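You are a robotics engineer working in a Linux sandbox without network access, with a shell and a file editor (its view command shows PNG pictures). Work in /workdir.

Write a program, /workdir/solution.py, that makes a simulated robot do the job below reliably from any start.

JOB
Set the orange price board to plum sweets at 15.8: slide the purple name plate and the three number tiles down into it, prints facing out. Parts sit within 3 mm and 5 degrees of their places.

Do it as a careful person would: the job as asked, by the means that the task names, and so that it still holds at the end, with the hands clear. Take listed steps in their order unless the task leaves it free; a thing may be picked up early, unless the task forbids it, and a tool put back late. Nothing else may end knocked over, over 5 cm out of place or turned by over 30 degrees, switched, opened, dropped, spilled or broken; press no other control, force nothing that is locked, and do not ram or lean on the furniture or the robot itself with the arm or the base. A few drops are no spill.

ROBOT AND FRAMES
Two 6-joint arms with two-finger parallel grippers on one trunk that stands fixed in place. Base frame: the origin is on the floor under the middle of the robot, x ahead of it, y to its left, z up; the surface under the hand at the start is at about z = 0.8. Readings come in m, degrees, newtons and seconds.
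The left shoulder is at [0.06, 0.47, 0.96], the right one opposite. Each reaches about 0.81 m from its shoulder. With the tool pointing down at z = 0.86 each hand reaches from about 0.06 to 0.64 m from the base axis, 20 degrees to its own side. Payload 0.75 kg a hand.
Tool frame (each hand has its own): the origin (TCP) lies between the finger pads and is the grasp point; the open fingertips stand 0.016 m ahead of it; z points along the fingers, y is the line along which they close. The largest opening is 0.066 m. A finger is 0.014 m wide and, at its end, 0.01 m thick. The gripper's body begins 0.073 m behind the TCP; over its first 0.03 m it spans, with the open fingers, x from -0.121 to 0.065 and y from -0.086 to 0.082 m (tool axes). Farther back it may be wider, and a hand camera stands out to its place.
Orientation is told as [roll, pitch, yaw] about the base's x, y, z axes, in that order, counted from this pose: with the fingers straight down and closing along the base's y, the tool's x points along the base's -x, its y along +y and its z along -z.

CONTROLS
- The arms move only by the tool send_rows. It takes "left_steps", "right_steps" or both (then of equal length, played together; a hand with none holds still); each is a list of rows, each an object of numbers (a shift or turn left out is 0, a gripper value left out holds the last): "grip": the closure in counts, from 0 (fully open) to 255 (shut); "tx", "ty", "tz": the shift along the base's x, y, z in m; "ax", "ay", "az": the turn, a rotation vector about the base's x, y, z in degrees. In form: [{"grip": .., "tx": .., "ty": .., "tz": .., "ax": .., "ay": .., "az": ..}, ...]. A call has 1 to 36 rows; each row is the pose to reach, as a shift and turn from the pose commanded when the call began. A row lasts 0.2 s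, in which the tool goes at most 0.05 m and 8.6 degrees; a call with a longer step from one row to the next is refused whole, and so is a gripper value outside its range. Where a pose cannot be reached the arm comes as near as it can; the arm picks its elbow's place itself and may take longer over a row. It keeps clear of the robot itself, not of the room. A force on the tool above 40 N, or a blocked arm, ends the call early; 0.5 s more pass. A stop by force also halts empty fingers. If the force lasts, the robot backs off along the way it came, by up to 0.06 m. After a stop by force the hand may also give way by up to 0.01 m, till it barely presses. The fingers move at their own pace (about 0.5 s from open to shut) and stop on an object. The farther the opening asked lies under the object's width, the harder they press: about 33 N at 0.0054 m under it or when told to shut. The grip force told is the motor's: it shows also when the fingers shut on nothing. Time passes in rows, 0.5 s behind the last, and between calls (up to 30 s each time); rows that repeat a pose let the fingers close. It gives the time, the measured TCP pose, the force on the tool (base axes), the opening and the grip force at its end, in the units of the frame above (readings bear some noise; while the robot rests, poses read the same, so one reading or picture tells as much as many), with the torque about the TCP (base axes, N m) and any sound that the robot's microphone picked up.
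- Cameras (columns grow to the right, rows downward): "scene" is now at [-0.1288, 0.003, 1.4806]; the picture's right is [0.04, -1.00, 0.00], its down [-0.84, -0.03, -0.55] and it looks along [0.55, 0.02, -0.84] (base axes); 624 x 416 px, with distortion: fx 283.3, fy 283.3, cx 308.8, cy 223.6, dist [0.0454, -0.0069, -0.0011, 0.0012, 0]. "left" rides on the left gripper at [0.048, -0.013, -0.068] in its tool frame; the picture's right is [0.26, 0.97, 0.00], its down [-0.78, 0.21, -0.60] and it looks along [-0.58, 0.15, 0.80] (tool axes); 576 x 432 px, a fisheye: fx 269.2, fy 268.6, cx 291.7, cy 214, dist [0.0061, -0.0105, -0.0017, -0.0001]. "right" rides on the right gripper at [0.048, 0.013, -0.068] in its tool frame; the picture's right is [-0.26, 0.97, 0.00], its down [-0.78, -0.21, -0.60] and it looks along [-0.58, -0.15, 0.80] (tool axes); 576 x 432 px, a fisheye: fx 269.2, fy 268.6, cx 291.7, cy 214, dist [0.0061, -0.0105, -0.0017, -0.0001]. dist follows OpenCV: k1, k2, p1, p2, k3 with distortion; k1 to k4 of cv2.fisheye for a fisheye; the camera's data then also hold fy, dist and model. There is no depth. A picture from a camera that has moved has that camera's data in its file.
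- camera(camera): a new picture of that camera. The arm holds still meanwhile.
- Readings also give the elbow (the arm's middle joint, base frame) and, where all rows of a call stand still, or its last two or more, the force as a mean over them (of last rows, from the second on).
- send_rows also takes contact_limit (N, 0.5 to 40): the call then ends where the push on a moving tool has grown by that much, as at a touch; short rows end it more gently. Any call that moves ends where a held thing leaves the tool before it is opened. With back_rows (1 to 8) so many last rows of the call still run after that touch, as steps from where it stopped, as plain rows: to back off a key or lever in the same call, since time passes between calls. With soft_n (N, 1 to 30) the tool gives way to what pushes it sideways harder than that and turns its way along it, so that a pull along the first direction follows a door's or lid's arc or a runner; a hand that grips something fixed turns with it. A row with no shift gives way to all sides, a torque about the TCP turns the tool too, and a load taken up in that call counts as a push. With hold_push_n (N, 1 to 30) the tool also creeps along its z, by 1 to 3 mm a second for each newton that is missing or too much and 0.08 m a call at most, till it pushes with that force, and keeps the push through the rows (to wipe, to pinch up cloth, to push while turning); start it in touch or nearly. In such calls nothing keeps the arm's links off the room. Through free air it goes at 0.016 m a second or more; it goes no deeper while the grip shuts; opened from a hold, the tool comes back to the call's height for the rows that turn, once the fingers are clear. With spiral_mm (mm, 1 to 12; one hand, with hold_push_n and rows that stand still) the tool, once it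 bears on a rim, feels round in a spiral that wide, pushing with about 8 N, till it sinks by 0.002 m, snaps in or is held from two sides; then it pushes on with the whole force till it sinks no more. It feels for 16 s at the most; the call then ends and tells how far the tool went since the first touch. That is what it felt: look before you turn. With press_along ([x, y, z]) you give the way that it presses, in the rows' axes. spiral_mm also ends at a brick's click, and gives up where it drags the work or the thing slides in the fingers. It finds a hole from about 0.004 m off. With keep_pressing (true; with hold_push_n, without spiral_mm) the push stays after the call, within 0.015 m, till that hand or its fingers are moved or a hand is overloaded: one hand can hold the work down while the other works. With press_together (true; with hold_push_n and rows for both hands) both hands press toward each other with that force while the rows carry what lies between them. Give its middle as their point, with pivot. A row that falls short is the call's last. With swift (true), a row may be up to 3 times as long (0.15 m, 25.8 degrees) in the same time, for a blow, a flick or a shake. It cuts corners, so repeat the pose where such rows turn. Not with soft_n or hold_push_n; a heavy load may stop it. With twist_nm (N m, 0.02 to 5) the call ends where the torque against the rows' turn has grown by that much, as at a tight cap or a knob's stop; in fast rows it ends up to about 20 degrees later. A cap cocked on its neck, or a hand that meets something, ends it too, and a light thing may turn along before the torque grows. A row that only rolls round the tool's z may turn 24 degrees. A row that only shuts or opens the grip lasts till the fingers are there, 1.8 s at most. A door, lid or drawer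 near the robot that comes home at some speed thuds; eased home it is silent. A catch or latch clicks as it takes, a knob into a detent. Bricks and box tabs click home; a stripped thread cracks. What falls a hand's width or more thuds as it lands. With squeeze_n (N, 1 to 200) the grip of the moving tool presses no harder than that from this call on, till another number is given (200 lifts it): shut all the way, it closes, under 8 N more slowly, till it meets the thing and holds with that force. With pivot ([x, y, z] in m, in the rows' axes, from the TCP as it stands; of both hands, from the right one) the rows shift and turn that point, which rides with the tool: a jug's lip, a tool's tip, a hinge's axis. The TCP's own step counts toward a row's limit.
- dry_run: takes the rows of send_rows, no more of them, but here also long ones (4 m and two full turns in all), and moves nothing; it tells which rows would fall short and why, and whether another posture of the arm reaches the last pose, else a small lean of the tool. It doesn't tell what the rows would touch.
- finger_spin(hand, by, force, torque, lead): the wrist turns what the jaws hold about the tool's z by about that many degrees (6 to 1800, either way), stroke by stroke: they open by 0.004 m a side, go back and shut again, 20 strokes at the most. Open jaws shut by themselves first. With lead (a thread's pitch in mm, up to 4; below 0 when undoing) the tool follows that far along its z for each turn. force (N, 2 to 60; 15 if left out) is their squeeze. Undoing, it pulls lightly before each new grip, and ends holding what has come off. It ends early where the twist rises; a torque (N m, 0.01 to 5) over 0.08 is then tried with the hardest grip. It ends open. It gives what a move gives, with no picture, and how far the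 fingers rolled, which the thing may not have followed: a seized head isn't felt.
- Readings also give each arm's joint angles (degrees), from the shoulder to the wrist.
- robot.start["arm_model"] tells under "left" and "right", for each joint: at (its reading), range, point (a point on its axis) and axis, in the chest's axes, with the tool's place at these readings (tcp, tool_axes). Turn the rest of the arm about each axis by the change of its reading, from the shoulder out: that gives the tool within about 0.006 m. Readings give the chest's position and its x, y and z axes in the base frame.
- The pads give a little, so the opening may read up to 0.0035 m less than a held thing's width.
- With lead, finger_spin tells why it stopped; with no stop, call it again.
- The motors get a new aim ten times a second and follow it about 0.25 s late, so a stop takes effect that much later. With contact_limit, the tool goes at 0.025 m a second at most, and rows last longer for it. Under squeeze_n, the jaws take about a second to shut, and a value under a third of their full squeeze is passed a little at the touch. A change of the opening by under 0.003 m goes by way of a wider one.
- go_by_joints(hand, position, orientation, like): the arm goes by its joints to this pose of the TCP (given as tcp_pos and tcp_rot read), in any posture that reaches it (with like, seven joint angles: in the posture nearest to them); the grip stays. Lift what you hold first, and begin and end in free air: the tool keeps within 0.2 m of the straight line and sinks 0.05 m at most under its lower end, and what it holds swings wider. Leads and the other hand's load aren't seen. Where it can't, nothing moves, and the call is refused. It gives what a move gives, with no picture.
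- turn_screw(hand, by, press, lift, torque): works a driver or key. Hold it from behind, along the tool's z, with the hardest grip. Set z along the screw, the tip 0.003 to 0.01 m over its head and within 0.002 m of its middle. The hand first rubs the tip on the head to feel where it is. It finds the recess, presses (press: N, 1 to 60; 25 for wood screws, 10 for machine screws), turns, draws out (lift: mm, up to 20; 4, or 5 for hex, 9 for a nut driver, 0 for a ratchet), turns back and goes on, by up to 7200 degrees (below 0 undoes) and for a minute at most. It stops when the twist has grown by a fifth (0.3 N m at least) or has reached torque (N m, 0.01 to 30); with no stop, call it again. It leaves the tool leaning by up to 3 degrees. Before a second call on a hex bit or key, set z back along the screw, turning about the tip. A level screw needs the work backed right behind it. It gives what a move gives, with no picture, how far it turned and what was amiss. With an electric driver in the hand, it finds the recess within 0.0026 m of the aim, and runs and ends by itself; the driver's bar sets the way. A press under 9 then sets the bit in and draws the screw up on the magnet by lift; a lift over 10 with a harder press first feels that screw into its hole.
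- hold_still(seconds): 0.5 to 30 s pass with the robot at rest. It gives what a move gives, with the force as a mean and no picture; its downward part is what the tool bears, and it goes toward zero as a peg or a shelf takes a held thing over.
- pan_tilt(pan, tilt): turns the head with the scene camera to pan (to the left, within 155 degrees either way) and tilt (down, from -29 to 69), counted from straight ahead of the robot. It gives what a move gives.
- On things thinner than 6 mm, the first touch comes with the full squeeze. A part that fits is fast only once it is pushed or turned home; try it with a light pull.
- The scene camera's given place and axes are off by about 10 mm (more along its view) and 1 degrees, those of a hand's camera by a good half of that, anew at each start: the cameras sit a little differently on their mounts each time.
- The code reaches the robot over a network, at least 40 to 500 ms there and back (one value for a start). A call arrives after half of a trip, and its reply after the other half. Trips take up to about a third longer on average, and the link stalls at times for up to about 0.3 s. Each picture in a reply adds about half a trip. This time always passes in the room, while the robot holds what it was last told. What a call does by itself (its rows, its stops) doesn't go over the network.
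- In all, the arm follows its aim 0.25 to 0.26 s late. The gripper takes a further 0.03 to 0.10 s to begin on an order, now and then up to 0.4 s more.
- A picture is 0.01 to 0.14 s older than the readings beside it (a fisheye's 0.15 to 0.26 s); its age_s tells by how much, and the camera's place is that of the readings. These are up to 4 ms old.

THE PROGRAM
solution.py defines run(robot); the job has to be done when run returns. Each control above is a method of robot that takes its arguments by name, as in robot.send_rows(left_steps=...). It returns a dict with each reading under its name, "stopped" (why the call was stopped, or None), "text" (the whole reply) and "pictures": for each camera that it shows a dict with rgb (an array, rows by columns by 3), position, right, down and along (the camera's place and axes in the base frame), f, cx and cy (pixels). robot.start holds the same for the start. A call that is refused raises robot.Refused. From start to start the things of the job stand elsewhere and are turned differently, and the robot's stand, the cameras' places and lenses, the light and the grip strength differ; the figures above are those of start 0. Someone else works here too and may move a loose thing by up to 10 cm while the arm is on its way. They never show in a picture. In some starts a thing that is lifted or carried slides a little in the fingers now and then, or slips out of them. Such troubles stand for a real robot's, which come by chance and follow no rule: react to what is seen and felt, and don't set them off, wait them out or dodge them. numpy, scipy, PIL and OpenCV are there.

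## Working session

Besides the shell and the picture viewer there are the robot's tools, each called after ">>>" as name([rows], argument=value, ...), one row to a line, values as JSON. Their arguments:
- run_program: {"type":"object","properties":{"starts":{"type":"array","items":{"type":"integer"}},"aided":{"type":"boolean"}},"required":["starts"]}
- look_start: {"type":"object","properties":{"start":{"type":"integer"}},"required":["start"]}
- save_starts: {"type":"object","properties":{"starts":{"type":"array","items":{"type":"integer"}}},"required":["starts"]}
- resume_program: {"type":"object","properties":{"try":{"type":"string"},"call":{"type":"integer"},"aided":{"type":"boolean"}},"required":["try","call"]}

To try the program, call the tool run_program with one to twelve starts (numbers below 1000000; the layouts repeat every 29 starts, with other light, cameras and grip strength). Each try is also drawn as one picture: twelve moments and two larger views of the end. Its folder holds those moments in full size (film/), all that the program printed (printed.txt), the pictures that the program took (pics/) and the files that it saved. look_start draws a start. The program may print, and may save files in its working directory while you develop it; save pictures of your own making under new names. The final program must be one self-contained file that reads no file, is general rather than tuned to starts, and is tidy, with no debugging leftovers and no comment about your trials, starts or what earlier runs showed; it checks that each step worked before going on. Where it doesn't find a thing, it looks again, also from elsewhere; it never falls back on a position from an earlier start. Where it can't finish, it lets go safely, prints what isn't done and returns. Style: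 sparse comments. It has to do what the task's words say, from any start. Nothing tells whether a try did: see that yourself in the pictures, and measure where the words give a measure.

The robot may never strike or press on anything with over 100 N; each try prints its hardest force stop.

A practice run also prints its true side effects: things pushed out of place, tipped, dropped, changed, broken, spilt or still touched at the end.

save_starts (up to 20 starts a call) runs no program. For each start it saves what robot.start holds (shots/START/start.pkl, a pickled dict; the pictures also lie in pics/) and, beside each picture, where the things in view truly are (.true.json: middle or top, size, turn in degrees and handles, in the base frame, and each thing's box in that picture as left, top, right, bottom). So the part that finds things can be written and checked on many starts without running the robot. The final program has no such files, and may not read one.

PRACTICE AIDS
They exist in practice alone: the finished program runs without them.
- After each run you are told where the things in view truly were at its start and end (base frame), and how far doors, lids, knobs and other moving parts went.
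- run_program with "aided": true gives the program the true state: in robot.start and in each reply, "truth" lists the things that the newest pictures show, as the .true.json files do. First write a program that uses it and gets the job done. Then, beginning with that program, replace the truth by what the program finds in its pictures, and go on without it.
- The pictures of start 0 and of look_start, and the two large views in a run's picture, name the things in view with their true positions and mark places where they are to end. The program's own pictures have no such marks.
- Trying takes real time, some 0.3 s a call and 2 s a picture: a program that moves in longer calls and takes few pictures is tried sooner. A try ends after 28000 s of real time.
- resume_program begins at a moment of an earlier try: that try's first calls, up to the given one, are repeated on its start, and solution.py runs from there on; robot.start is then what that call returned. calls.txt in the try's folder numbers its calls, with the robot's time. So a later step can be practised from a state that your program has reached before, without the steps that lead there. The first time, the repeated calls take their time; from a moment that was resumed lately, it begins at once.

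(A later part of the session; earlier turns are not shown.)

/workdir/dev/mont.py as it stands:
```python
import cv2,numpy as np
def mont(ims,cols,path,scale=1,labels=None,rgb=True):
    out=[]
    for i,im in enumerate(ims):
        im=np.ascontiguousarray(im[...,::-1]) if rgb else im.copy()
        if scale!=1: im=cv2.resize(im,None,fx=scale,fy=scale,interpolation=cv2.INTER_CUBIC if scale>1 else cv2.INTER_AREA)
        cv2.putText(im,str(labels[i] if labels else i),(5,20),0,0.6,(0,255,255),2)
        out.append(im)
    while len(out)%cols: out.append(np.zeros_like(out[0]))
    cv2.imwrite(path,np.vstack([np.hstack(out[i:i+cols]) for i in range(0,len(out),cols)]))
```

```bash
cd /workdir; cat dev/p1_geometry.py dev/p2_shapes.py dev/p3_edges.py
```

```text
"""Sets the price board to plum sweets at 15.8 with the left hand, guided by its camera."""
import cv2
import numpy as np
from scipy.ndimage import map_coordinates
from scipy.spatial import ConvexHull
from scipy.spatial.transform import Rotation

MM, DEG = 1e-3, np.pi / 180


# ---------------------------------------------------------------- frames and lenses

def frame(shift=(0, 0, 0), turn=(0, 0, 0)):
    T = np.eye(4)
    T[:3, :3] = Rotation.from_rotvec(turn).as_matrix()
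    T[:3, 3] = shift
    return T


def from_axes(shift, axes):
    T = frame(shift)
    u, _, vt = np.linalg.svd(np.transpose(axes))
    T[:3, :3] = u @ vt
    return T


def twist(v):
    return frame(v[:3], v[3:])


def untwist(T):
    return np.r_[T[:3, 3], Rotation.from_matrix(T[:3, :3]).as_rotvec()]


def gap(A, B):
    """Shift and turn from B to A, in the axes of their common frame."""
    return np.r_[A[:3, 3] - B[:3, 3], Rotation.from_matrix(A[:3, :3] @ B[:3, :3].T).as_rotvec()]


def shifted(T, v):
    v = np.r_[v, 0, 0, 0]
    out = frame(turn=v[3:6]) @ T
    out[:3, 3] = T[:3, 3] + v[:3]
    return out


inv = np.linalg.inv


def apply(T, P):
    return np.asarray(P) @ T[:3, :3].T + T[:3, 3]


def camera_frame(pic):
    return from_axes(pic['position'], [pic['right'], pic['down'], pic['along']])


def project(pic, P):
    x, y, z, k = P[..., 0], P[..., 1], P[..., 2], pic['dist']
    if pic['model'] == 'fisheye':
        r = np.hypot(x, y) + 1e-12
        t = np.arctan2(r, z)
        s = t * np.polyval([k[3], k[2], k[1], k[0], 1], t * t) / r
        u, v = x * s, y * s
    else:
        x, y = x / np.maximum(z, 1e-3), y / np.maximum(z, 1e-3)
        r2 = np.minimum(x * x + y * y, 4)
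        s = np.polyval([k[4], k[1], k[0], 1], r2)
        u = x * s + 2 * k[2] * x * y + k[3] * (r2 + 2 * x * x)
        v = y * s + 2 * k[3] * x * y + k[2] * (r2 + 2 * y * y)
    return np.stack([pic['f'] * u + pic['cx'], pic['fy'] * v + pic['cy']], -1)


def rays(pic, uv):
    centre, focal = [pic['cx'], pic['cy']], [pic['f'], pic['fy']]
    w = (uv - centre) / focal
    for step in range(5):
        r = np.linalg.norm(w, axis=-1, keepdims=True) + 1e-12
        t = r if pic['model'] == 'fisheye' else np.arctan(r)
        D = np.concatenate([w * np.sin(t) / r, np.cos(t)], -1)
        w = w + (uv - project(pic, D)) / focal
    return D



# ---------------------------------------------------------------- shapes (mm)

TABLE, FOOT, ORANGE, WOOD, WHITE, BRIGHT, SHADED, PURPLE, GREEN, FINGER, HIDDEN = range(11)
# Lightness and redness of each surface, the counter's lightness being 1.
LOOKS = np.array([[1, 0], [.3, 0], [.5, .8], [.58, .5], [.74, -.1], [1.05, -.08], [.42, -.05],
                  [.4, -.3], [.4, .05], [.12, 0], [0, 0]])
PALE = TABLE, WHITE, BRIGHT
HEIGHT, TILE, PLATE = 80, 40, 70
HOLDER_FLOOR, HOLDER_TOP, BOARD_FLOOR, BOARD_TOP = 5, 16, 14, 66
SLOTS = {'purple': 75.25, '1': 12.75, '5': -34.75, '8': -90.25}


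class Shape:
    """Convex solids, each given as a surface and a stack of rectangles (x0, x1, y0, y1, z)."""

    def __init__(self, solids, front=None, top=None):
        self.solids, edges = [], []
        for surface, stack in solids:
            V = np.array([(x, y, z) for x0, x1, y0, y1, z in stack for x in (x0, x1) for y in (y0, y1)]) * MM
            hull = ConvexHull(V)
            planes = np.unique(hull.equations.round(7), axis=0)
            surfaces = np.select([planes[:, 0] < -.99, planes[:, 2] > .99], [front or surface, top or surface], surface)
            self.solids.append((planes, surfaces))
            for i, corners in enumerate(hull.simplices):
                for k, j in enumerate(hull.neighbors[i]):
                    if j > i and surface != HIDDEN and hull.equations[i, :3] @ hull.equations[j, :3] < .999:
                        edges.append(V[np.delete(corners, k)])
        self.edges = edges

    def joined(self, others):
        """This shape and the others, each given with its pose on it, as one."""
        whole = Shape([])
        for shape, T in [(self, np.eye(4)), *others]:
            whole.solids += [(planes @ inv(T), surfaces) for planes, surfaces in shape.solids]
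            whole.edges += [apply(T, edge) for edge in shape.edges]
        return whole


def block(x, y, z):
    return [(*x, *y, z[0]), (*x, *y, z[1])]


def board_shape():
    ribs = [(-117, -111), (-69.5, -55.5), (-14, -8), (33.5, 39.5), (111, 117)]
    shadow = (HIDDEN, block((-36, 36), (122, 136), (0, 1)))
    solids = [(FOOT, block((-36, 36), (-122, 122), (0, 14))), shadow,
              (ORANGE, block((2.5, 5.5), (-117, 117), (14, 63)) + [(4, 5.5, -117, 117, 66)])]
    for a, b in ribs:
        inner_a, inner_b = a > -117, b < 117
        lip = (a - 4 * inner_a, b + 4 * inner_b)
        solids += [(ORANGE, block((-2.5, 2.5), (a, b), (14, 63)) + [(-2.5, 2.5, a + 1.5 * inner_a, b - 1.5 * inner_b, 66)]),
                   (ORANGE, block((-5.5, -2.5), lip, (14, 63)) + [(-5.5, -4, *lip, 66)])]
    return Shape(solids)


def holder_shape():
    return Shape([(WOOD, block((-22, 22), (-235, 235), (0, HOLDER_TOP)))])


def row_shape():
    """Covers the room that the holder's parts may take, till they are known."""
    shape = Shape([(WHITE, block((-2.3, 2.3), (-225, 225), (16, 24))),
                   (HIDDEN, [(-2.3, 2.3, -225, 225, 24), (-8, 8, -228, 228, 87)])])
    shape.edges = []
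    return shape


def part_shape(name, top=BRIGHT):
    """A plate or tile, standing on its origin with its print toward -x."""
    half = (TILE if name.isdigit() else PLATE) / 2
    front = {'purple': PURPLE, 'green': GREEN}.get(name)
    return Shape([(WHITE, block((-2, 2), (-half, half), (0, HEIGHT)))], front, top)


def finger_shape(opening):
    solids, h = [], opening / MM * .514 + .66
    for s in (-1, 1):
        root = (-16.2, 16.2, s * (h + 2.2), s * (h + 15.6), -25)
        solids += [(FINGER, [(-5.2, 5.2, s * h, s * (h + 1.65), 18.7), root]),
                   (HIDDEN, [root] + block((-50, 26), (s * (h + 2), s * (h + 45)), (-36, -58)))]
    return Shape(solids)

# ---------------------------------------------------------------- fitting a shape to a picture

def cast(scene, D):
    """Distance, surface and body that each camera ray meets first; scene lists (shape, pose in the camera)."""
    far, surface, body = np.full(len(D), np.inf), np.full(len(D), TABLE), np.full(len(D), -1)
    for index, (shape, T) in enumerate(scene):
        eye, local = inv(T)[:3, 3], D @ T[:3, :3]
        for planes, surfaces in shape.solids:
            slope = planes[:, :3] @ local.T + 1e-12
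            t = -(planes[:, :3] @ eye + planes[:, 3])[:, None] / slope
            entries = np.where(slope < 0, t, -np.inf)
            entry = entries.max(0)
            hit = (entry < np.where(slope > 0, t, np.inf).min(0)) & (entry > 0) & (entry < far)
            far[hit], surface[hit], body[hit] = entry[hit], surfaces[entries[:, hit].argmax(0)], index
    return far, surface, body


class View:
    def __init__(self, pic):
        self.pic = pic
        rgb = pic['rgb'].astype(np.float32)
        flat = rgb[::4, ::4].reshape(-1, 3)
        pale = flat[(flat.sum(1) >= np.percentile(flat.sum(1), 80)) & (flat.min(1) > .75 * flat.max(1))]
        self.rgb = rgb / (np.median(pale, 0) if len(pale) else 200)
        self.tones = np.dstack([self.rgb.mean(2), 1.5 * (self.rgb[..., 0] - self.rgb[..., 2])]).astype(np.float32)
        self.glare = (rgb.min(2, keepdims=True) > 240).astype(np.float32)
        soft = cv2.GaussianBlur(self.tones, (0, 0), .8)
        slopes = np.dstack([cv2.Sobel(soft, -1, 1, 0, scale=1 / 8), cv2.Sobel(soft, -1, 0, 1, scale=1 / 8)])
        size = np.linalg.norm(slopes, axis=2) + 1e-6
        # Only sharp edges count, not the soft rims of shadows.
        sharp = np.maximum(size - cv2.GaussianBlur(size, (0, 0), 2.2), 0) ** 2
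        self.fields = {0: slopes * (sharp / (sharp + .02 ** 2) / size)[..., None]}

    def field(self, blur):
        if blur not in self.fields:
            self.fields[blur] = cv2.GaussianBlur(self.fields[0], (0, 0), blur) * max(1, blur)
        return self.fields[blur]

    def inside(self, uv, margin=3):
        h, w = self.tones.shape[:2]
        ok = (uv >= margin).all(-1) & (uv < [w - margin, h - margin]).all(-1)
        if self.pic['model'] == 'fisheye':
            ok &= np.linalg.norm(uv - [self.pic['cx'], self.pic['cy']], axis=-1) < w / 2 - 8
        return ok

    def sample(self, image, uv):
        return np.stack([map_coordinates(image[..., c], [uv[..., 1], uv[..., 0]], order=1, mode='nearest')
                         for c in range(image.shape[2])], -1)

    def outline(self, shape, T, others, spacing=3):
        """Points of the shape's edges that should show, with their normals and the contrast across them."""
        points, along = [], []
        for a, b in shape.edges:
            f = np.linspace(0, 1, 25)
            uv = project(self.pic, apply(T, a + f[:, None] * (b - a)))
            run = np.r_[0, np.cumsum(np.linalg.norm(np.diff(uv, axis=0), axis=1) * self.inside(uv[1:], -40) + 1e-9)]
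            n = int(run[-1] / spacing)
            points.append(a + np.interp((np.arange(n) + .5) / max(n, 1) * run[-1], run, f)[:, None] * (b - a))
            along.append(np.tile((b - a) * 1e-3, (n, 1)))
        X, along = np.vstack(points), np.vstack(along)
        P = apply(T, X)
        uv, far = project(self.pic, P), np.linalg.norm(P, axis=1)
        scene = [(shape, T)] + others
        seen = self.inside(uv) & (cast(scene, P / far[:, None])[0] > far - .2 * MM)
        X, uv = X[seen], uv[seen]
        normal = (project(self.pic, apply(T, X + along[seen])) - uv)[:, ::-1] * [1, -1]
        normal /= np.linalg.norm(normal, axis=1, keepdims=True)
        across = uv + np.array([-1.8, -.1, .1, 1.8])[:, None, None] * normal
        sides = cast(scene, rays(self.pic, across.reshape(-1, 2)))[1].reshape(4, -1)
        contrast = LOOKS[sides[2]] - LOOKS[sides[1]]
        size = np.linalg.norm(contrast, axis=1)
        keep = (sides[0] == sides[1]) & (sides[2] == sides[3]) & (sides != HIDDEN).all(0) & (size > .25)
        # In glare, pale things cannot be told from each other.
        keep &= ~(np.isin(sides, PALE).all(0) & (self.sample(self.glare, across) > .5).all((0, 2)))
        return X[keep], uv[keep], normal[keep], contrast[keep] / size[keep, None]

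    def motion(self, T, X):
        """Pixel motion of the points X for a small twist of their body."""
        uv = project(self.pic, apply(T, X))
        return np.stack([project(self.pic, apply(T @ twist(e * 1e-6), X)) - uv for e in np.eye(6)], -1) / 1e-6

    def offsets(self, uv, normal, contrast, reach):
        """Distance along each normal to the picture's edge, and whether there is one."""
        d = np.arange(-reach - 1, reach + 1.1, .5)
        grid = (uv[:, None, None] + d[:, None, None] * normal[:, None, None]
                + np.array([-1.2, 0, 1.2])[:, None] * (normal[:, ::-1] * [1, -1])[:, None, None])
        profile = np.einsum('ijc,ic->ij', self.sample(self.tones, grid).mean(2), contrast)
        rise, d = profile[:, 3:] - profile[:, :-3], d[:-3] + .75
        k, i = np.clip(rise.argmax(1), 1, len(d) - 2), np.arange(len(uv))
        before, peak, after = rise[i, k - 1], rise[i, k], rise[i, k + 1]
        found = (peak >= np.maximum(before, after)) & (peak > .05)
        return np.where(found, d[k] + .25 * (before - after) / np.minimum(before - 2 * peak + after, -1e-9), 0), found

    def search(self, shape, T, root, others, rng):
        """The twist, out of those that root spans, that lays the outline best on the picture's edges."""
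        X, uv, normal, contrast = self.outline(shape, T, others)
        if len(X) < 8:
            return np.zeros(6)
        J = self.motion(T, X) @ root
        A = np.einsum('ij,ijk->ik', normal, J)
        # Short edges count the more, the fewer others tell the same.
        leverage = np.einsum('ij,ij->i', A @ inv(A.T @ A + 30 * np.eye(6)), A)
        worth = .3 / len(X) + .7 * leverage / leverage.sum()
        pick = np.searchsorted(np.cumsum(worth), (np.arange(250) + .5) / 250)
        uv, J, A = uv[pick].astype(np.float32), J[pick].astype(np.float32), A[pick]
        weight = (normal[pick, :, None] * contrast[pick, None]).reshape(-1, 4).astype(np.float32) / len(pick)
        spread = np.sqrt((A ** 2).sum(1).mean())
        Z = rng.normal(size=(2500, 6)) * rng.uniform(0, 1.5, (2500, 1))
        for blur in [b for b in (7, 5, 5, 3.5, 2.5, 2.5, 1.7, 1.7, 1.2, 1.2, .8, .8) if b < max(2, spread / 1.5)]:
            at = uv + (Z.astype(np.float32) @ J.reshape(-1, 6).T).reshape(len(Z), -1, 2)
            score = np.einsum('ijk,jk->i', cv2.remap(self.field(blur), at, None, cv2.INTER_LINEAR), weight)
            elite = Z[np.argsort(.003 * (Z ** 2).sum(1) - score)[:40]]
            stride = np.linalg.cholesky(inv(A.T @ A / len(A) / (.3 * blur) ** 2 + 4 * np.eye(6)))
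            steps = rng.normal(size=(800, 6)) * rng.uniform(.3, 2, (800, 1))
            Z = np.vstack([elite, np.tile(elite, (20, 1)) + steps @ stride.T])
        return root @ elite[0]

    def refine(self, shape, T, v, prior, others):
        """Gives the refined twist, its information, and the share of the outline that then lies on edges."""
        for reach, scale in ((3, 1.2), (3, .8), (2, .5), (2, .4)):
            pose = T @ twist(v)
            X, uv, normal, contrast = self.outline(shape, pose, others)
            if len(X) < 12:
                return v, np.zeros((6, 6)), 0
            d, found = self.offsets(uv, normal, contrast, reach)
            A = np.einsum('ij,ijk->ik', normal, self.motion(pose, X))
            step = np.zeros(6)
            for _ in range(6):
                # Neighbouring points share their errors, so each counts as a coarse measurement.
                weight = found / (1 + ((d - A @ step) / scale) ** 2) / (1 + len(X) / 150)
                info = A.T @ (A * weight[:, None])
                step = np.linalg.solve(info + prior, A.T @ (weight * d) - prior @ v)
            v = untwist(twist(v) @ twist(step))
        return v, info, np.mean(found & (abs(d - A @ step) < 1))

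    def locate(self, shape, T, cov, others, guide):
        """Fits the shape near the pose T; the guide is the shape with what stands in it."""
        prior, root, rng, fits = inv(cov), np.linalg.cholesky(cov), np.random.default_rng(0), []
        while len(fits) < 3 and all(share < .85 for _, _, share in fits):
            v = self.search(guide, T, root, others, rng)
            v = untwist(twist(v) @ twist(self.search(guide, T @ twist(v), .6 * root, others, rng)))
            fits.append(self.refine(shape, T, v, prior, others))
        return max(fits, key=lambda fit: fit[2] - .005 * fit[0] @ prior @ fit[0])
```

```bash
cd /workdir; cat dev/p4_arm.py dev/p5_belief.py dev/p6_find.py
```

```text
# ---------------------------------------------------------------- the arms

DOWN = frame(turn=(0, np.pi, 0))
JOINTS = [0, 1, 3, 4, 5, 6]


class Trouble(Exception):
    pass


class Arm:
    """Moves the tool along straight lines, allowing for each joint's zero offset and friction band."""

    def __init__(self, robot, side):
        self.robot, self.side = robot, side
        model = robot.start['arm_model'][side]
        chest = from_axes(robot.start['chest position'], robot.start['chest axes'])
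        self.rest = np.radians(model['at'])[JOINTS]
        self.limits = np.radians(model['range'])[JOINTS]
        self.points = apply(chest, np.array(model['point'])[JOINTS])
        self.axes = np.array(model['axis'])[JOINTS] @ chest[:3, :3].T
        self.axes /= np.linalg.norm(self.axes, axis=1, keepdims=True)
        self.tool = chest @ from_axes(model['tcp'], model['tool_axes'])
        self.band = np.c_[np.zeros(6), [.28, .67, .45, .15, .2, .38]] * DEG
        self.band_cov = np.array([np.diag([.5 * DEG, .4 * width]) ** 2 for width in self.band[:, 1]])
        self.offset = np.zeros(6)
        self.read(robot.start)
        self.aim = self.pose

    def forward(self, q):
        T, axes, points = np.eye(4), [], []
        for axis, point, angle in zip(self.axes, self.points, q - self.rest):
            axes.append(T[:3, :3] @ axis)
            points.append(apply(T, point))
            T = T @ frame(point, axis * angle) @ frame(-point)
        T = T @ self.tool
        return T, np.hstack([np.cross(axes, T[:3, 3] - np.array(points)), axes]).T

    def solve(self, T, q):
        """Joint angles for the pose, near q; None where it is out of reach."""
        for _ in range(40):
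            here, J = self.forward(q)
            miss = gap(T, here)
            if abs(miss).max() < 1e-6:
                return q
            step = np.linalg.solve(J.T @ J + 1e-7 * np.eye(6), J.T @ miss)
            q = q + step * min(1, .3 / abs(step).max())
        return None

    def reaches(self, T):
        q = self.solve(T, self.q)
        margin = np.radians([5, 5, 22, 5, 5, 5])
        return q is not None and (q > self.limits[:, 0] + margin).all() and (q < self.limits[:, 1] - margin).all()

    def read(self, reply):
        angles = Rotation.from_euler('xyz', reply[self.side + '_tcp_rot'], degrees=True)
        self.pose = frame(reply[self.side + '_tcp_pos'], angles.as_rotvec()) @ DOWN
        told = np.radians(reply[self.side + '_joint angles'])[JOINTS]
        solved = self.solve(self.pose, told)
        self.q = told if solved is None else solved
        self.opening = reply[self.side + '_grip_width']

    def actual(self):
        return self.forward(self.q + self.offset)[0]

    def send(self, aims, grip=None, **options):
        rows = []
        for aim in aims:
            v = gap(aim, self.aim) / [1, 1, 1, DEG, DEG, DEG]
            rows.append(dict(zip(('tx', 'ty', 'tz', 'ax', 'ay', 'az'), v.tolist()), **({} if grip is None else {'grip': grip})))
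        reply = self.robot.send_rows(**{self.side + '_steps': rows}, **options)
        self.read(reply)
        self.aim = self.pose if reply['stopped'] else aims[-1]
        return reply['stopped']

    def grip(self, opening, rows=4, **options):
        return self.send([self.aim] * rows, int(round(255 * (1 - opening / .066))), **options)

    def jump(self, T):
        angles = Rotation.from_matrix((T @ DOWN.T)[:3, :3]).as_euler('xyz', degrees=True)
        self.read(self.robot.go_by_joints(hand=self.side, position=T[:3, 3].tolist(), orientation=angles.tolist()))
        self.aim = T

    def move(self, target, stride=.03, free=True):
        """Gives the reason for a stop, or None. Moves in free air also teach the friction bands."""
        here, start = self.actual(), self.q
        way = gap(target, here)
        size = max(np.linalg.norm(way[:3]) / stride, np.linalg.norm(way[3:]) / (min(6, 300 * stride) * DEG))
        n = int(np.ceil(size))
        shares = np.linspace(0, 1, n + 1)[1:]
        if n > 2:
            shares = np.r_[.3 / n, shares[:-1], 1 - .4 / n, 1 - .1 / n, 1]
        path = [start + self.offset]
        for share in shares:
            q = self.solve(shifted(here, way * share), path[-1])
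            if q is None:
                raise Trouble('a place is out of reach')
            path.append(q)
        path = np.array(path) - self.offset
        moving = np.ptp(path, axis=0) > .05 * DEG
        heading = np.sign(np.diff(path, axis=0)) * moving
        aims = [self.forward(q + self.band[:, 0] + s * self.band[:, 1])[0] for q, s in zip(path[1:], heading)]
        aims.append(aims[-1])
        for first in range(0, len(aims), 36):
            stopped = self.send(aims[first:first + 36])
            if stopped:
                return stopped
        if free:
            self.learn(path, heading[-1], start)
        return None

    def learn(self, path, heading, start):
        lag = path[-1] + self.band[:, 0] + heading * self.band[:, 1] - self.q
        for j in range(6):
            self.band_cov[j, 0, 0] += (.03 * DEG) ** 2 + (.01 * np.linalg.norm(self.q - start)) ** 2
            turned = (self.q[j] - (path[:, j].min() if heading[j] > 0 else path[:, j].max())) * heading[j]
            h = np.array([1, heading[j]])
            short = (lag[j] - h @ self.band[j]) * heading[j] > 0
            if heading[j] and (turned > .1 * DEG or short):
                gain = self.band_cov[j] @ h / (h @ self.band_cov[j] @ h + (.08 * DEG) ** 2)
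                self.band[j] += gain * (lag[j] - h @ self.band[j])
                self.band_cov[j] -= np.outer(gain, h @ self.band_cov[j])



# ---------------------------------------------------------------- what is known of the poses

UNITS = np.repeat([MM, DEG], 3)


def place(x=0, y=0, z=0, roll=0, pitch=0, yaw=0):
    return twist(np.array([x, y, z, roll, pitch, yaw]) * UNITS)


def adjoint(T):
    R = T[:3, :3]
    return np.block([[R, np.cross(T[:3, 3], R.T).T], [np.zeros((3, 3)), R]])


class Belief:
    """The arm's joint offsets and named poses, with one covariance; spreads are in mm and degrees."""

    def __init__(self, arm):
        self.arm, self.pose, self.rows = arm, {}, {}
        self.cov = np.diag(np.radians([1.5, 1, 1, 2.5, 2, 2])) ** 2

    def put(self, name, T, spread):
        if name not in self.rows:
            self.rows[name] = slice(len(self.cov), len(self.cov) + 6)
            self.cov = np.pad(self.cov, (0, 6))
        self.pose[name], self.cov[self.rows[name]], self.cov[:, self.rows[name]] = T, 0, 0
        self.loosen(name, spread)

    def loosen(self, name, spread, about=np.eye(4)):
        root = adjoint(about) * (spread * UNITS)
        self.cov[self.rows[name], self.rows[name]] += root @ root.T

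    def chain(self, names, q):
        """The product of the poses, and its twist per error; 'base' is the base as seen from the tool at q."""
        T, H = np.eye(4), np.zeros((6, len(self.cov)))
        for name in names:
            if name == 'base':
                tool, J = self.arm.forward(q + self.arm.offset)
                step, rows, own = inv(tool), slice(6), -adjoint(frame(tool[:3, 3])) @ J
            else:
                step, rows, own = self.pose[name], self.rows[name], np.eye(6)
            T, H = T @ step, adjoint(inv(step)) @ H
            H[:, rows] += own
        return T, H

    def update(self, H, cov, v, info):
        gain = self.cov @ H.T @ inv(cov)
        self.cov -= gain @ (cov - inv(info + inv(cov))) @ gain.T
        self.arm.offset += gain[:6] @ v
        for name, rows in self.rows.items():
            self.pose[name] = self.pose[name] @ twist(gain[rows] @ v)


# ---------------------------------------------------------------- finding things by colour and print

TABLE_Z = .8
# Digits as bitmaps of 16 rows by 12 columns, 2 mm to the cell.
GLYPHS = {'1': '0300703f07f07f00f00f00f00f00f00f00f07fe7ff7fe7fe',
          '2': '1f07fc7fcf1ee1e01e03c03c0780f03e07f07fefff7ff7fe',
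          '3': '1f83fc7fe71e00e01e03c07c07e01e00fe1ff3effe7fc1f8',
          '5': '7f87fc7fc7f07007307fc7fe31e00e00ef0e79e7fe3fc0f0',
          '8': '0fc3fe3ff78f78f38e3fe3fe7fe78ff8ff9ffff7fe7fc1f8'}


def spot(view, camera, name):
    """Rough pose of the orange board with its dark foot, or of the wooden holder; None if it does not show."""
    r, g, b = np.moveaxis(view.rgb, 2, 0)
    warm = (b < .88 * g) & (r > .3)
    if name == 'board':
        best, bars = .12, [(warm & (g < .64 * r), 45, 0, 234), ((r < .65) & (abs(r - b) < .1), 14, -22, 244)]
    else:
        best, bars = .5, [(warm & (g > .66 * r) & (g < .95 * r) & (b > .35 * r), 12, 0, 470)]
    x, y = np.mgrid[50:800:4, -400:750:4] * MM
    maps = []
    for mask, height, _, _ in bars:
        P = apply(inv(camera), np.dstack([x, y, np.full(x.shape, TABLE_Z + height * MM)]))
        uv = project(view.pic, P)
        maps.append(view.sample(mask[..., None].astype(np.float32), uv)[..., 0] * (view.inside(uv) & (P[..., 2] > 0)))
    dx, dy = np.mgrid[-65:66, -65:66] * 4
    pose = None
    for yaw in np.arange(-40, 41, 2) * DEG:
        across, along, score = dx * np.cos(yaw) + dy * np.sin(yaw), dy * np.cos(yaw) - dx * np.sin(yaw), 1
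        for ground, (_, _, middle, length) in zip(maps, bars):
            bar = (abs(across - middle) < 14) & (abs(along) < length / 2)
            score = score * cv2.filter2D(ground, -1, bar / bar.sum(), borderType=cv2.BORDER_CONSTANT)
        k = np.unravel_index(score.argmax(), score.shape)
        if score[k] > best:
            best, pose = score[k], frame((x[k], y[k], TABLE_Z), (0, 0, yaw))
    return pose


def read_row(view, T, half):
    """Places (mm along y) of the prints that stand in a row on the y axis of the pose T, facing -x."""
    z, y = np.mgrid[HEIGHT:0:-1, half:-half:-1] - .5
    rows = []
    for lean in (0, -3, 3, -6, 6):
        uv = project(view.pic, apply(T @ place(pitch=lean), np.dstack([np.full(y.shape, -2), y, z]) * MM))
        rows.append((view.sample(view.rgb, uv) * view.inside(uv)[..., None]).astype(np.float32))
    r, g, b = np.moveaxis(rows[0][8:38], 2, 0)
    scores = {name: np.convolve(mask.mean(0), np.hanning(PLATE) / 20, 'same') for name, mask in
              (('purple', (b > 1.3 * g) & (r > g)), ('green', (g > 1.15 * r) & (g > 1.2 * b)))}
    found = {name: y[0, score > .6 * score.max()].mean() for name, score in scores.items() if score.max() > .5}
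    scores = {}; read_row.s = {}
    for digit, bits in GLYPHS.items():
        ink = np.unpackbits(np.frombuffer(bytes.fromhex(bits), np.uint8)).reshape(16, 12).astype(np.float32)
        glyph = cv2.GaussianBlur(np.pad(np.kron(ink, np.ones((2, 2), np.float32)), 4), (0, 0), 1.2)
        match = [cv2.matchTemplate(-row.max(2), glyph, cv2.TM_CCOEFF_NORMED) for row in rows]
        scores[digit] = np.pad(np.max(match, (0, 1)), (16, 15))
    for digit, score in scores.items():
        rival = np.max([other for key, other in scores.items() if key != digit], 0)
        score = score * (score > cv2.dilate(rival[None], np.ones((1, 67)))[0] + .04)
        read_row.s[digit] = scores[digit].max(), score.max()
        if score.max() > .82:
            found[digit] = y[0, score.argmax()]
    return found
```

```bash
cd /workdir; cat dev/p7_job.py
```

```text
# ---------------------------------------------------------------- the job

GRASP_HEIGHT, CARRY_HEIGHT = 75, 110
GRASP_POINT = place(z=GRASP_HEIGHT)
VANTAGE = place(-60, 0, 220, pitch=-15)
STANDS = {'holder': holder_shape(), 'board': board_shape()}
LEVELS = {'holder': (HOLDER_FLOOR, HOLDER_TOP), 'board': (BOARD_FLOOR, BOARD_TOP)}


class Setback(Trouble):
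    """A step failed in a way that a new look may mend."""


class Job:
    """The poses form a tree from the hand's camera: fingers, the arm's flex, base, board and holder, parts."""

    def __init__(self, robot):
        self.robot, self.arm = robot, Arm(robot, 'left')
        self.mount = inv(self.arm.pose) @ camera_frame(robot.start['pictures']['left'])
        self.belief = Belief(self.arm)
        self.belief.put('fingers', inv(self.mount), [4, 4, 6, .7, .7, .7])
        self.belief.put('flex', np.eye(4), [1.5, 1.5, 1.5, .7, .7, .7])
        self.poses, self.shapes, self.parents = self.belief.pose, {}, {'flex': 'fingers', 'base': 'flex'}
        self.view, self.view_q, self.view_pose = None, self.arm.q, self.arm.pose
        self.home = None

    def put(self, name, parent, shape, T, spread):
        self.shapes[name], self.parents[name] = shape, parent
        self.belief.put(name, T, spread)

    def in_camera(self, name):
        names = [name]
        while names[0] in self.parents:
            names.insert(0, self.parents[names[0]])
        return self.belief.chain(names, self.view_q)

    def look(self):
        pic = self.robot.camera(camera='left')['pictures']['left']
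        pose = camera_frame(pic) @ inv(self.mount)
        way = gap(pose, self.view_pose) / UNITS
        far, turned = np.linalg.norm(way[:3]), np.linalg.norm(way[3:])
        self.belief.loosen('flex', np.repeat([.1 + .012 * far + .02 * turned, .03 + .003 * far + .008 * turned], 3))
        q = self.arm.solve(pose, self.arm.q)
        self.view, self.view_q, self.view_pose = View(pic), self.arm.q if q is None else q, pose
        self.shapes['fingers'] = finger_shape(self.arm.opening)

    def match(self, name):
        T, H = self.in_camera(name)
        cov = H @ self.belief.cov @ H.T + np.diag(.05 * UNITS) ** 2
        others = [(shape, self.in_camera(other)[0]) for other, shape in self.shapes.items() if other != name]
        guide = self.shapes[name].joined([(self.shapes[part], self.poses[part]) for part in self.parts(name)])
        v, info, share = self.view.locate(self.shapes[name], T, cov, others, guide)
        return share * (v @ inv(cov) @ v < 4.5 ** 2), (H, cov, v, info)

    def fit(self, name, least=.65, slack=None, about=np.eye(4)):
        """Refines the poses by the thing's outline in the last picture; tells whether it was seen.
        Slack is how far the thing may have shifted, and is used only if the picture speaks for it."""
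        share, match = self.match(name)
        if slack is not None and share < .88:
            tight = self.belief.cov.copy()
            self.belief.loosen(name, slack, about)
            loose_share, loose_match = self.match(name)
            if loose_share > share + .12:
                share, match = loose_share, loose_match
            else:
                self.belief.cov = tight
        if share >= least:
            self.belief.update(*match)
        return share >= least

    def tool(self):
        return self.arm.actual() @ inv(self.poses['flex'])

    def go(self, T, stride=.03, free=True):
        if self.arm.move(T @ self.poses['flex'], stride, free):
            raise Setback('the hand was stopped on its way')

    def rise(self):
        lack = TABLE_Z / MM + CARRY_HEIGHT + GRASP_HEIGHT - self.tool()[2, 3] / MM
        if lack > 3:
            self.go(place(z=lack) @ self.tool(), .012, False)

    def scan(self, name):
        """Rough pose from the head's camera, looking around where needed."""
        for aim in (None, (20, 50), (0, 60), (40, 50), (-25, 50)):
            if aim:
                self.robot.pan_tilt(pan=aim[0], tilt=aim[1])
            pic = self.robot.camera(camera='scene')['pictures']['scene']
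            pose = spot(View(pic), camera_frame(pic), name)
            if pose is not None:
                return pose
        return None

    def find(self, stand):
        """Finds the board or the holder anew, from in front of it and above."""
        pose = self.poses.get(stand)
        for vantage in (VANTAGE, place(-70, 40, 250, pitch=-20), place(-40, -40, 240, pitch=-10)):
            if pose is None:
                pose = self.scan(stand)
            self.go((place(330, 240, TABLE_Z / MM) if pose is None else pose) @ vantage @ DOWN)
            self.look()
            if not self.held():
                self.fit('fingers', .8)
            pose = spot(self.view, inv(self.in_camera('base')[0]), stand)
            if pose is not None:
                self.put(stand, 'base', STANDS[stand], pose, [12, 12, .2, .1, .1, 3])
                if stand == 'holder':
                    self.forget(stand)
                    self.put('row', stand, row_shape(), np.eye(4), np.zeros(6))
                if self.fit(stand):
                    return
        raise Trouble(f'the {stand} was not found')

    def survey(self, stand, wanted):
        """Finds the stand and reads which parts are in it, looking along it till the wanted ones show."""
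        self.rise()
        self.find(stand)
        self.forget(stand)
        for shift in (0, -110, 110):
            if shift:
                self.go(self.poses[stand] @ place(y=shift) @ VANTAGE @ DOWN)
                self.look()
                self.fit(stand)
            floor = LEVELS[stand][0]
            row = read_row(self.view, self.in_camera(stand)[0] @ place(z=floor), 260 if stand == 'holder' else 130)
            new = [name for name in row if name not in self.shapes or (stand, self.parents[name]) == ('board', 'holder')]
            for name in new:
                if stand == 'holder':
                    self.put(name, stand, part_shape(name), place(0, row[name], floor), [.3, 5, .2, .2, 3.5, .3])
                else:
                    slot = min(SLOTS.values(), key=lambda y: abs(y - row[name]))
                    self.put(name, stand, part_shape(name), place(0, slot, floor), [.4, .6, 3, .5, .7, .3])
            for name in new:
                self.fit(name)
            self.fit(stand)
            if set(wanted) <= set(self.parts(stand)):
                return

    def parts(self, parent):
        return [name for name in self.shapes if self.parents.get(name) == parent]

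    def forget(self, stand):
        for name in self.parts(stand):
            del self.shapes[name]

    def held(self):
        return next(iter(self.parts('fingers')), None)

    def unset(self):
        """The parts that do not sit in their slots."""
        return [name for name, y in SLOTS.items() if name not in self.parts('board')
                or np.linalg.norm(self.poses[name][:3, 3] / MM - [0, y, BOARD_FLOOR]) > 3]

    def grasp_on(self, part):
        """The tool's pose on the upright part, leaning along the row as far as the reach calls for."""
        for lean in (8, 14, 20, 26):
            grasp = place(0, 2, GRASP_HEIGHT, roll=-lean) @ place(yaw=-90) @ DOWN
            if all(self.arm.reaches(place(z=z) @ part @ grasp) for z in (0, CARRY_HEIGHT)):
                return grasp
        raise Trouble('a part is out of reach')

    def pick(self, name):
        if name not in self.shapes:
            raise Setback(f'the part "{name}" was not found')
        stand = self.parents[name]

        def upright():
            return self.poses[stand] @ place(0, *self.poses[name][1:3, 3] / MM)

        grasp = self.grasp_on(upright())
        self.go(place(z=CARRY_HEIGHT) @ upright() @ grasp)
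        for height in (55, 8):
            self.go(place(z=height) @ upright() @ grasp, .012)
            self.look()
            if not (self.fit(stand) and self.fit(name, .5, [0, 2, 0, 0, 5, 0])):
                raise Setback(f'the part "{name}" is not where it was')
        for height in (4, 0):
            self.go(place(z=height) @ upright() @ grasp, .003)
        part = upright()
        # The pads lay the part into the plane between them.
        in_hand = inv(grasp) @ place(0, *(grasp @ inv(self.tool()) @ part)[1:3, 3] / MM)
        self.arm.grip(0)
        if self.arm.opening < 1.5 * MM:
            self.arm.grip(.066)
            raise Setback('the fingers shut on nothing')
        if stand == 'holder':
            self.home = self.poses[name][1, 3] / MM
        self.put(name, 'fingers', part_shape(name, SHADED), in_hand, np.zeros(6))
        self.belief.loosen(name, [.8, 1.5, 1.2, 1, .8, .8], GRASP_POINT)
        self.go(place(z=LEVELS[stand][1] + 5) @ self.tool(), .005, False)
        self.rise()

    def watch(self, name, stand):
        """Looks at the held part and at what it is to go into."""
        self.look()
        if self.arm.opening < 1.5 * MM:
            del self.shapes[name]
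            self.arm.grip(.066)
            raise Setback(f'the part "{name}" slipped out')
        self.belief.loosen(name, [.02, .15, .15, .15, .02, .02], GRASP_POINT)
        self.fit(name, .4, [.2, 3, 5, 5, .2, .2], GRASP_POINT)
        if not self.fit(stand):
            raise Setback(f'the {stand} is not where it was')

    def insert(self, name, stand, y):
        floor, top = LEVELS[stand]

        def mouth():
            return self.poses[stand] @ place(0, y, top)

        def lower(height, stride, free=True, x=0):
            """Takes the part's lower edge to that height over the mouth; gives how far it is from there."""
            self.go(mouth() @ place(x, 0, height) @ inv(self.poses[name]), stride, free)
            return untwist(inv(mouth()) @ self.tool() @ self.poses[name])[:3] / MM - [x, 0, height]

        lower(CARRY_HEIGHT - top, .03, x=-25)
        self.watch(name, stand)
        lower(CARRY_HEIGHT - top, .01)
        for attempt in range(5):
            for height in (26, 12):
                lower(height, .006)
                self.watch(name, stand)
            for height in (8, 5, 2.5):
                miss = lower(height, .003)
            if np.hypot(*miss[:2]) > 1 and attempt < 2:
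                continue
            full = top - floor
            for depth in [1, 4, 8, *range(14, full - 6, 8), *range(max(11, full - 3), full + 7, 3)]:
                short = lower(-depth, .003, False)[2]
                if short > 4:
                    break
            if depth - short > full / 2:
                break
            lower(12, .005, False)
        else:
            raise Trouble(f'the part "{name}" does not go into the {stand}')
        self.arm.grip(.025)
        self.put(name, stand, part_shape(name), place(0, y, floor), [.4, .6, 1.5, .5, .7, .3])
        self.go(place(z=35) @ self.tool(), .01, False)
        self.arm.grip(.066)
        self.go(place(z=30) @ mouth() @ place(x=-30) @ inv(mouth()) @ self.tool())
        self.look()
        if not (self.fit(stand) and self.fit(name, .5)):
            raise Setback(f'the part "{name}" does not show in its slot')

    def work(self):
        Arm(self.robot, 'right').jump(frame((.25, -.42, 1.1)) @ DOWN)
        self.arm.jump(shifted(self.arm.pose, (0, 0, .01)))
        for attempt in range(8):
            try:
                self.survey('board', self.parts('board'))
                if not self.unset():
                    return
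                if not self.held():
                    self.survey('holder', [name for name in self.unset() if name not in self.parts('board')])
                for name in self.unset():
                    if self.held() != name:
                        self.pick(name)
                    self.insert(name, 'board', SLOTS[name])
            except Setback as setback:
                print('Looking again:', setback)
        raise Trouble('too many steps failed')


def run(robot):
    job = Job(robot)
    try:
        job.work()
    except (Trouble, robot.Refused) as trouble:
        print(f'Not done: {", ".join(job.unset())} not set, as {trouble}')
```

```bash
cd /workdir; ls runs; cat dev/stats.py; python3 dev/stats.py 19; cat dev/replay.py; cat dev/lib.py; cat dev/show.py
```

```text
002_start1
004_start0
005_start0
006_start0
007_start0
008_start0
009_start1
010_start1
011_start2
011_start3
011_start4
011_start5
012_start2
012_start3
013_start2
013_start3
014_start10
014_start11
014_start12
014_start13
014_start6
014_start7
014_start8
014_start9
015_start11
015_start13
015_start14
015_start15
015_start16
015_start17
015_start18
015_start19
015_start20
015_start21
016_start11
016_start13
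016_start14
016_start15
016_start16
016_start17
016_start18
016_start19
019_start14
019_start200
019_start239
import sys,glob,re,numpy as np
for d in sorted(glob.glob('/workdir/runs/%03d_start*'%int(sys.argv[1])),key=lambda s:int(s.split('start')[1])):
    L=open(d+'/dbg.txt').read().split('\n');held=False;o=[];cur=None;minq={};looks=0;fmax=0
    for l in L:
        w=l.split()
        if len(w)<3: continue
        if w[1]=='go':
            held=float(w[-1])<6
            if not held and cur: o.append(cur);cur=None
        if w[1]=='FIT':
            q=float(w[5]);chi=float(w[w.index('chi')+1]);n=w[2]
            if held and n not in('board','holder','fingers') and (cur is None or cur[0]==n):
                pose=[float(x) for x in re.search(r'pose \[(.*?)\]',l).group(1).split()]
                if cur is None: cur=[n,[],pose,pose]
                cur[1].append(q);cur[3]=pose
            else:
                k=n if n in('board','holder','fingers') else 'part';minq[k]=min(minq.get(k,1),q)
            if chi>3 or w[3]=='NO' or 'SLID' in l: print('   !',l[:120])
    print(d.split('/')[-1],minq,' | '.join('%s n%d q%.2f-%.2f y%.1f z%.1f r%.1f'%(c[0],len(c[1]),min(c[1]),max(c[1]),c[3][1],c[3][2],c[3][3]) for c in o))
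   ! 8 FIT 5 NO q 0.00 - n 9 v [0.3 -1.2 -2.8 0.4 -1.7 0.3] chi 2.3 sd [0.8 5.3 2.0 0.5 3.6 0.4] pose [0.0 -205.5 5.0 0.0 0.0
   ! 20 FIT purple ok q 0.77 SLID0.65 n 155 v [-0.9 1.8 4.7 0.1 0.1 0.2] chi 1.4 sd [0.1 0.9 1.3 0.8 0.2 0.3] pose [0.8 0.4 7
   ! 72 FIT 1 ok q 0.78 SLID0.57 n 96 v [-0.0 -2.1 -3.4 -1.7 0.0 -0.0] chi 0.8 sd [0.1 0.7 1.6 0.6 0.2 0.3] pose [0.1 0.5 78.
   ! 95 FIT 5 ok q 0.67 SLID0.55 n 46 v [-0.2 1.1 0.1 -0.2 -0.3 -0.1] chi 0.8 sd [0.3 0.7 0.5 0.5 0.3 0.3] pose [-0.1 -204.3 
   ! 164 FIT 8 NO q 0.00 - n 6 v [0.7 -0.8 -1.8 0.1 -1.2 0.1] chi 1.9 sd [0.7 0.8 3.2 0.7 0.9 0.4] pose [0.0 -90.2 14.0 0.0 0
019_start14 {'fingers': 1, 'board': 0.69, 'holder': 0.9, 'part': 0.0} purple n7 q0.77-0.82 y0.1 z68.4 r-7.3 | 1 n3 q0.77-0.80 y0.5 z78.8 r-6.8 | 5 n3 q0.72-0.79 y2.1 z74.0 r-8.1 | 8 n3 q0.55-0.61 y1.6 z75.4 r-6.6
   ! 5 FIT fingers ok q 1.00 - n 151 v [9.0 3.9 0.4 -0.7 1.3 0.4] chi 3.3 sd [0.1 0.1 0.2 0.3 0.3 0.2] pose [6.1 -7.4 79.5 31
019_start200 {'fingers': 0.99, 'board': 0.77, 'holder': 0.95, 'part': 0.87} purple n3 q0.64-0.78 y1.8 z75.7 r-7.5 | 1 n3 q0.92-0.95 y2.1 z75.0 r-7.6 | 5 n3 q0.94-0.95 y1.9 z77.7 r-14.2 | 8 n3 q0.91-0.99 y2.5 z75.7 r-8.0
   ! 8 FIT green NO q 0.64 - n 54 v [0.5 -3.4 -1.1 -0.2 -3.5 -0.2] chi 1.4 sd [1.2 1.2 2.3 0.6 0.6 0.4] pose [0.0 195.5 5.0 0
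   ! 20 FIT purple ok q 0.81 SLID0.67 n 116 v [-1.4 -0.4 4.0 -1.0 0.2 -0.1] chi 1.6 sd [0.2 0.7 2.0 0.6 0.2 0.4] pose [1.1 1.
019_start239 {'fingers': 0.98, 'board': 0.8, 'holder': 0.81, 'part': 0.64} purple n3 q0.81-0.86 y0.3 z67.4 r-6.4 | 1 n3 q0.81-0.83 y2.5 z75.0 r-7.7 | 5 n3 q0.66-0.89 y0.8 z80.0 r-13.7 | 8 n3 q0.63-0.68 y2.4 z74.6 r-7.4
# replays the pictures and readings of a run through the current perception; call order of the pictures must be the same
import sys
exec(open('/workdir/dev/lib.py').read())
exec(open('/workdir/dev/dbg.py').read())
d=run_dir(sys.argv[1]);log=load_log(d)
class Replay:
    start=log[0][2]
    class Refused(Exception): pass
    i=0
    def camera(s,**k):
        s.i=next((j for j in range(s.i+1,len(log)) if log[j][0]=='camera'),None)
        if s.i is None: raise s.Refused('log over')
        return log[s.i][2]
rp=Replay()
def nextcam(): return next((j for j in range(rp.i+1,len(log)) if log[j][0]=='camera'),len(log))
def last_read(): return [l[2] for l in log[:nextcam()] if l[0]!='camera'][-1]
def fake_move(self,T,*a,**k): self.q=self.solve(T,self.q+self.offset)-self.offset;self.opening=last_read()['left_grip_width']
def fake_grip(self,o,*a,**k):
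    self.opening=last_read()['left_grip_width']
    if o==0:
        j=next(j for j in range(rp.i,len(log)) if log[j][0]=='send_rows' and 'grip' in log[j][1]['left_steps'][0]);pass
Arm.move=fake_move;Arm.grip=fake_grip;Arm.jump=lambda s,T:None;Job.go=_go
class Rec2:
    start=rp.start;Refused=rp.Refused
    @property
    def log(s): return log[:rp.i+1]
    def camera(s,**k): return rp.camera(**k)
    def pan_tilt(s,**k): pass
_run(Rec2())
pickle.dump(DBG['fits'],open('/tmp/fits%s.pkl'%sys.argv[1],'wb'))
pickle.dump(DBG['all'],open('/tmp/all%s.pkl'%sys.argv[1],'wb'))
import sys,pickle,glob,json
sys.path.insert(0,'/workdir/dev')
for _f in sorted(glob.glob('/workdir/dev/p[0-9]_*.py')): exec(compile(open(_f).read(),_f,'exec'))
from mont import mont
np.set_printoptions(precision=2,suppress=True,linewidth=200)
def canvas(pic,bx=None,sc=2,gamma=0.7):
    h,w=pic['rgb'].shape[:2];bx=bx or (0,0,w,h);x0,y0,x1,y1=bx
    im=(255*(pic['rgb'][y0:y1,x0:x1,::-1]/255.)**gamma).astype(np.uint8)
    im=cv2.resize(im,None,fx=sc,fy=sc,interpolation=cv2.INTER_CUBIC)
    def dots(uv,col=(0,255,0),r=1.1):
        for u in uv: cv2.circle(im,tuple(np.round(((u-np.array(bx[:2])+.5)*sc-.5)*16).astype(int)),int(16*r),col,-1,cv2.LINE_AA,4)
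    return im,dots
def start_of(s): return pickle.load(open(f'/workdir/shots/{s}/start.pkl','rb'))
def truth_of(s):
    T={}
    for f in glob.glob(f'/workdir/shots/{s}/pics/*.true.json'):
        for t in json.load(open(f))['things']: T[t['name']]=t
    return T
def tcp_of(r,side='left'):
    T=frame(r[side+'_tcp_pos']);T[:3,:3]=Rotation.from_euler('xyz',r[side+'_tcp_rot'],degrees=True).as_matrix()@np.diag([-1.,1,-1]);return T

def run_dir(n): return glob.glob('/workdir/runs/%03d_start%s'%(int(str(n).split('_')[0]),(str(n).split('_')+['*'])[1]))[0]
def load_log(d):
    log=pickle.load(open(d+'/log.pkl','rb'))
    fs=iter(f for f in sorted(glob.glob(d+'/pics/*.png'),key=lambda f:int(f.split('/')[-1].split('_')[0])) if '/000_' not in f)
    for i,(n,k,r) in enumerate(log):
        for c,p in r.get('pictures',{}).items():
            if 'rgb' not in p: p['rgb']=cv2.imread(next(fs) if i else d+'/pics/000_%s.png'%c)[...,::-1].copy()
    return log
exec(open('/workdir/dev/lib.py').read())
d=run_dir(sys.argv[1])
log=load_log(d);fits=pickle.load(open(sys.argv[5] if len(sys.argv)>5 else d+'/fits.pkl','rb'))
ids=[i for i,l in enumerate(log) if l[0]=='camera' and 'left' in l[2]['pictures']] if sys.argv[2]=='all' else eval(sys.argv[2]+',')
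bx=eval(sys.argv[3]) if len(sys.argv)>3 else (140,0,460,220);sc=float(sys.argv[4]) if len(sys.argv)>4 else 1.5
ims=[]
for i in ids:
    im,dots=canvas(list(log[i][2]['pictures'].values())[0],bx,sc,.8)
    for j,n,uv,ok in fits:
        if j==i: dots(uv,(0,0,255) if not ok else (0,255,0) if n in('board','holder','fingers') else (255,0,255),.8)
    ims.append(im)
mont(ims,min(len(ims),max(1,int(2000//ims[0].shape[1]))),'/tmp/m1.png',labels=list(ids),rgb=False)
```

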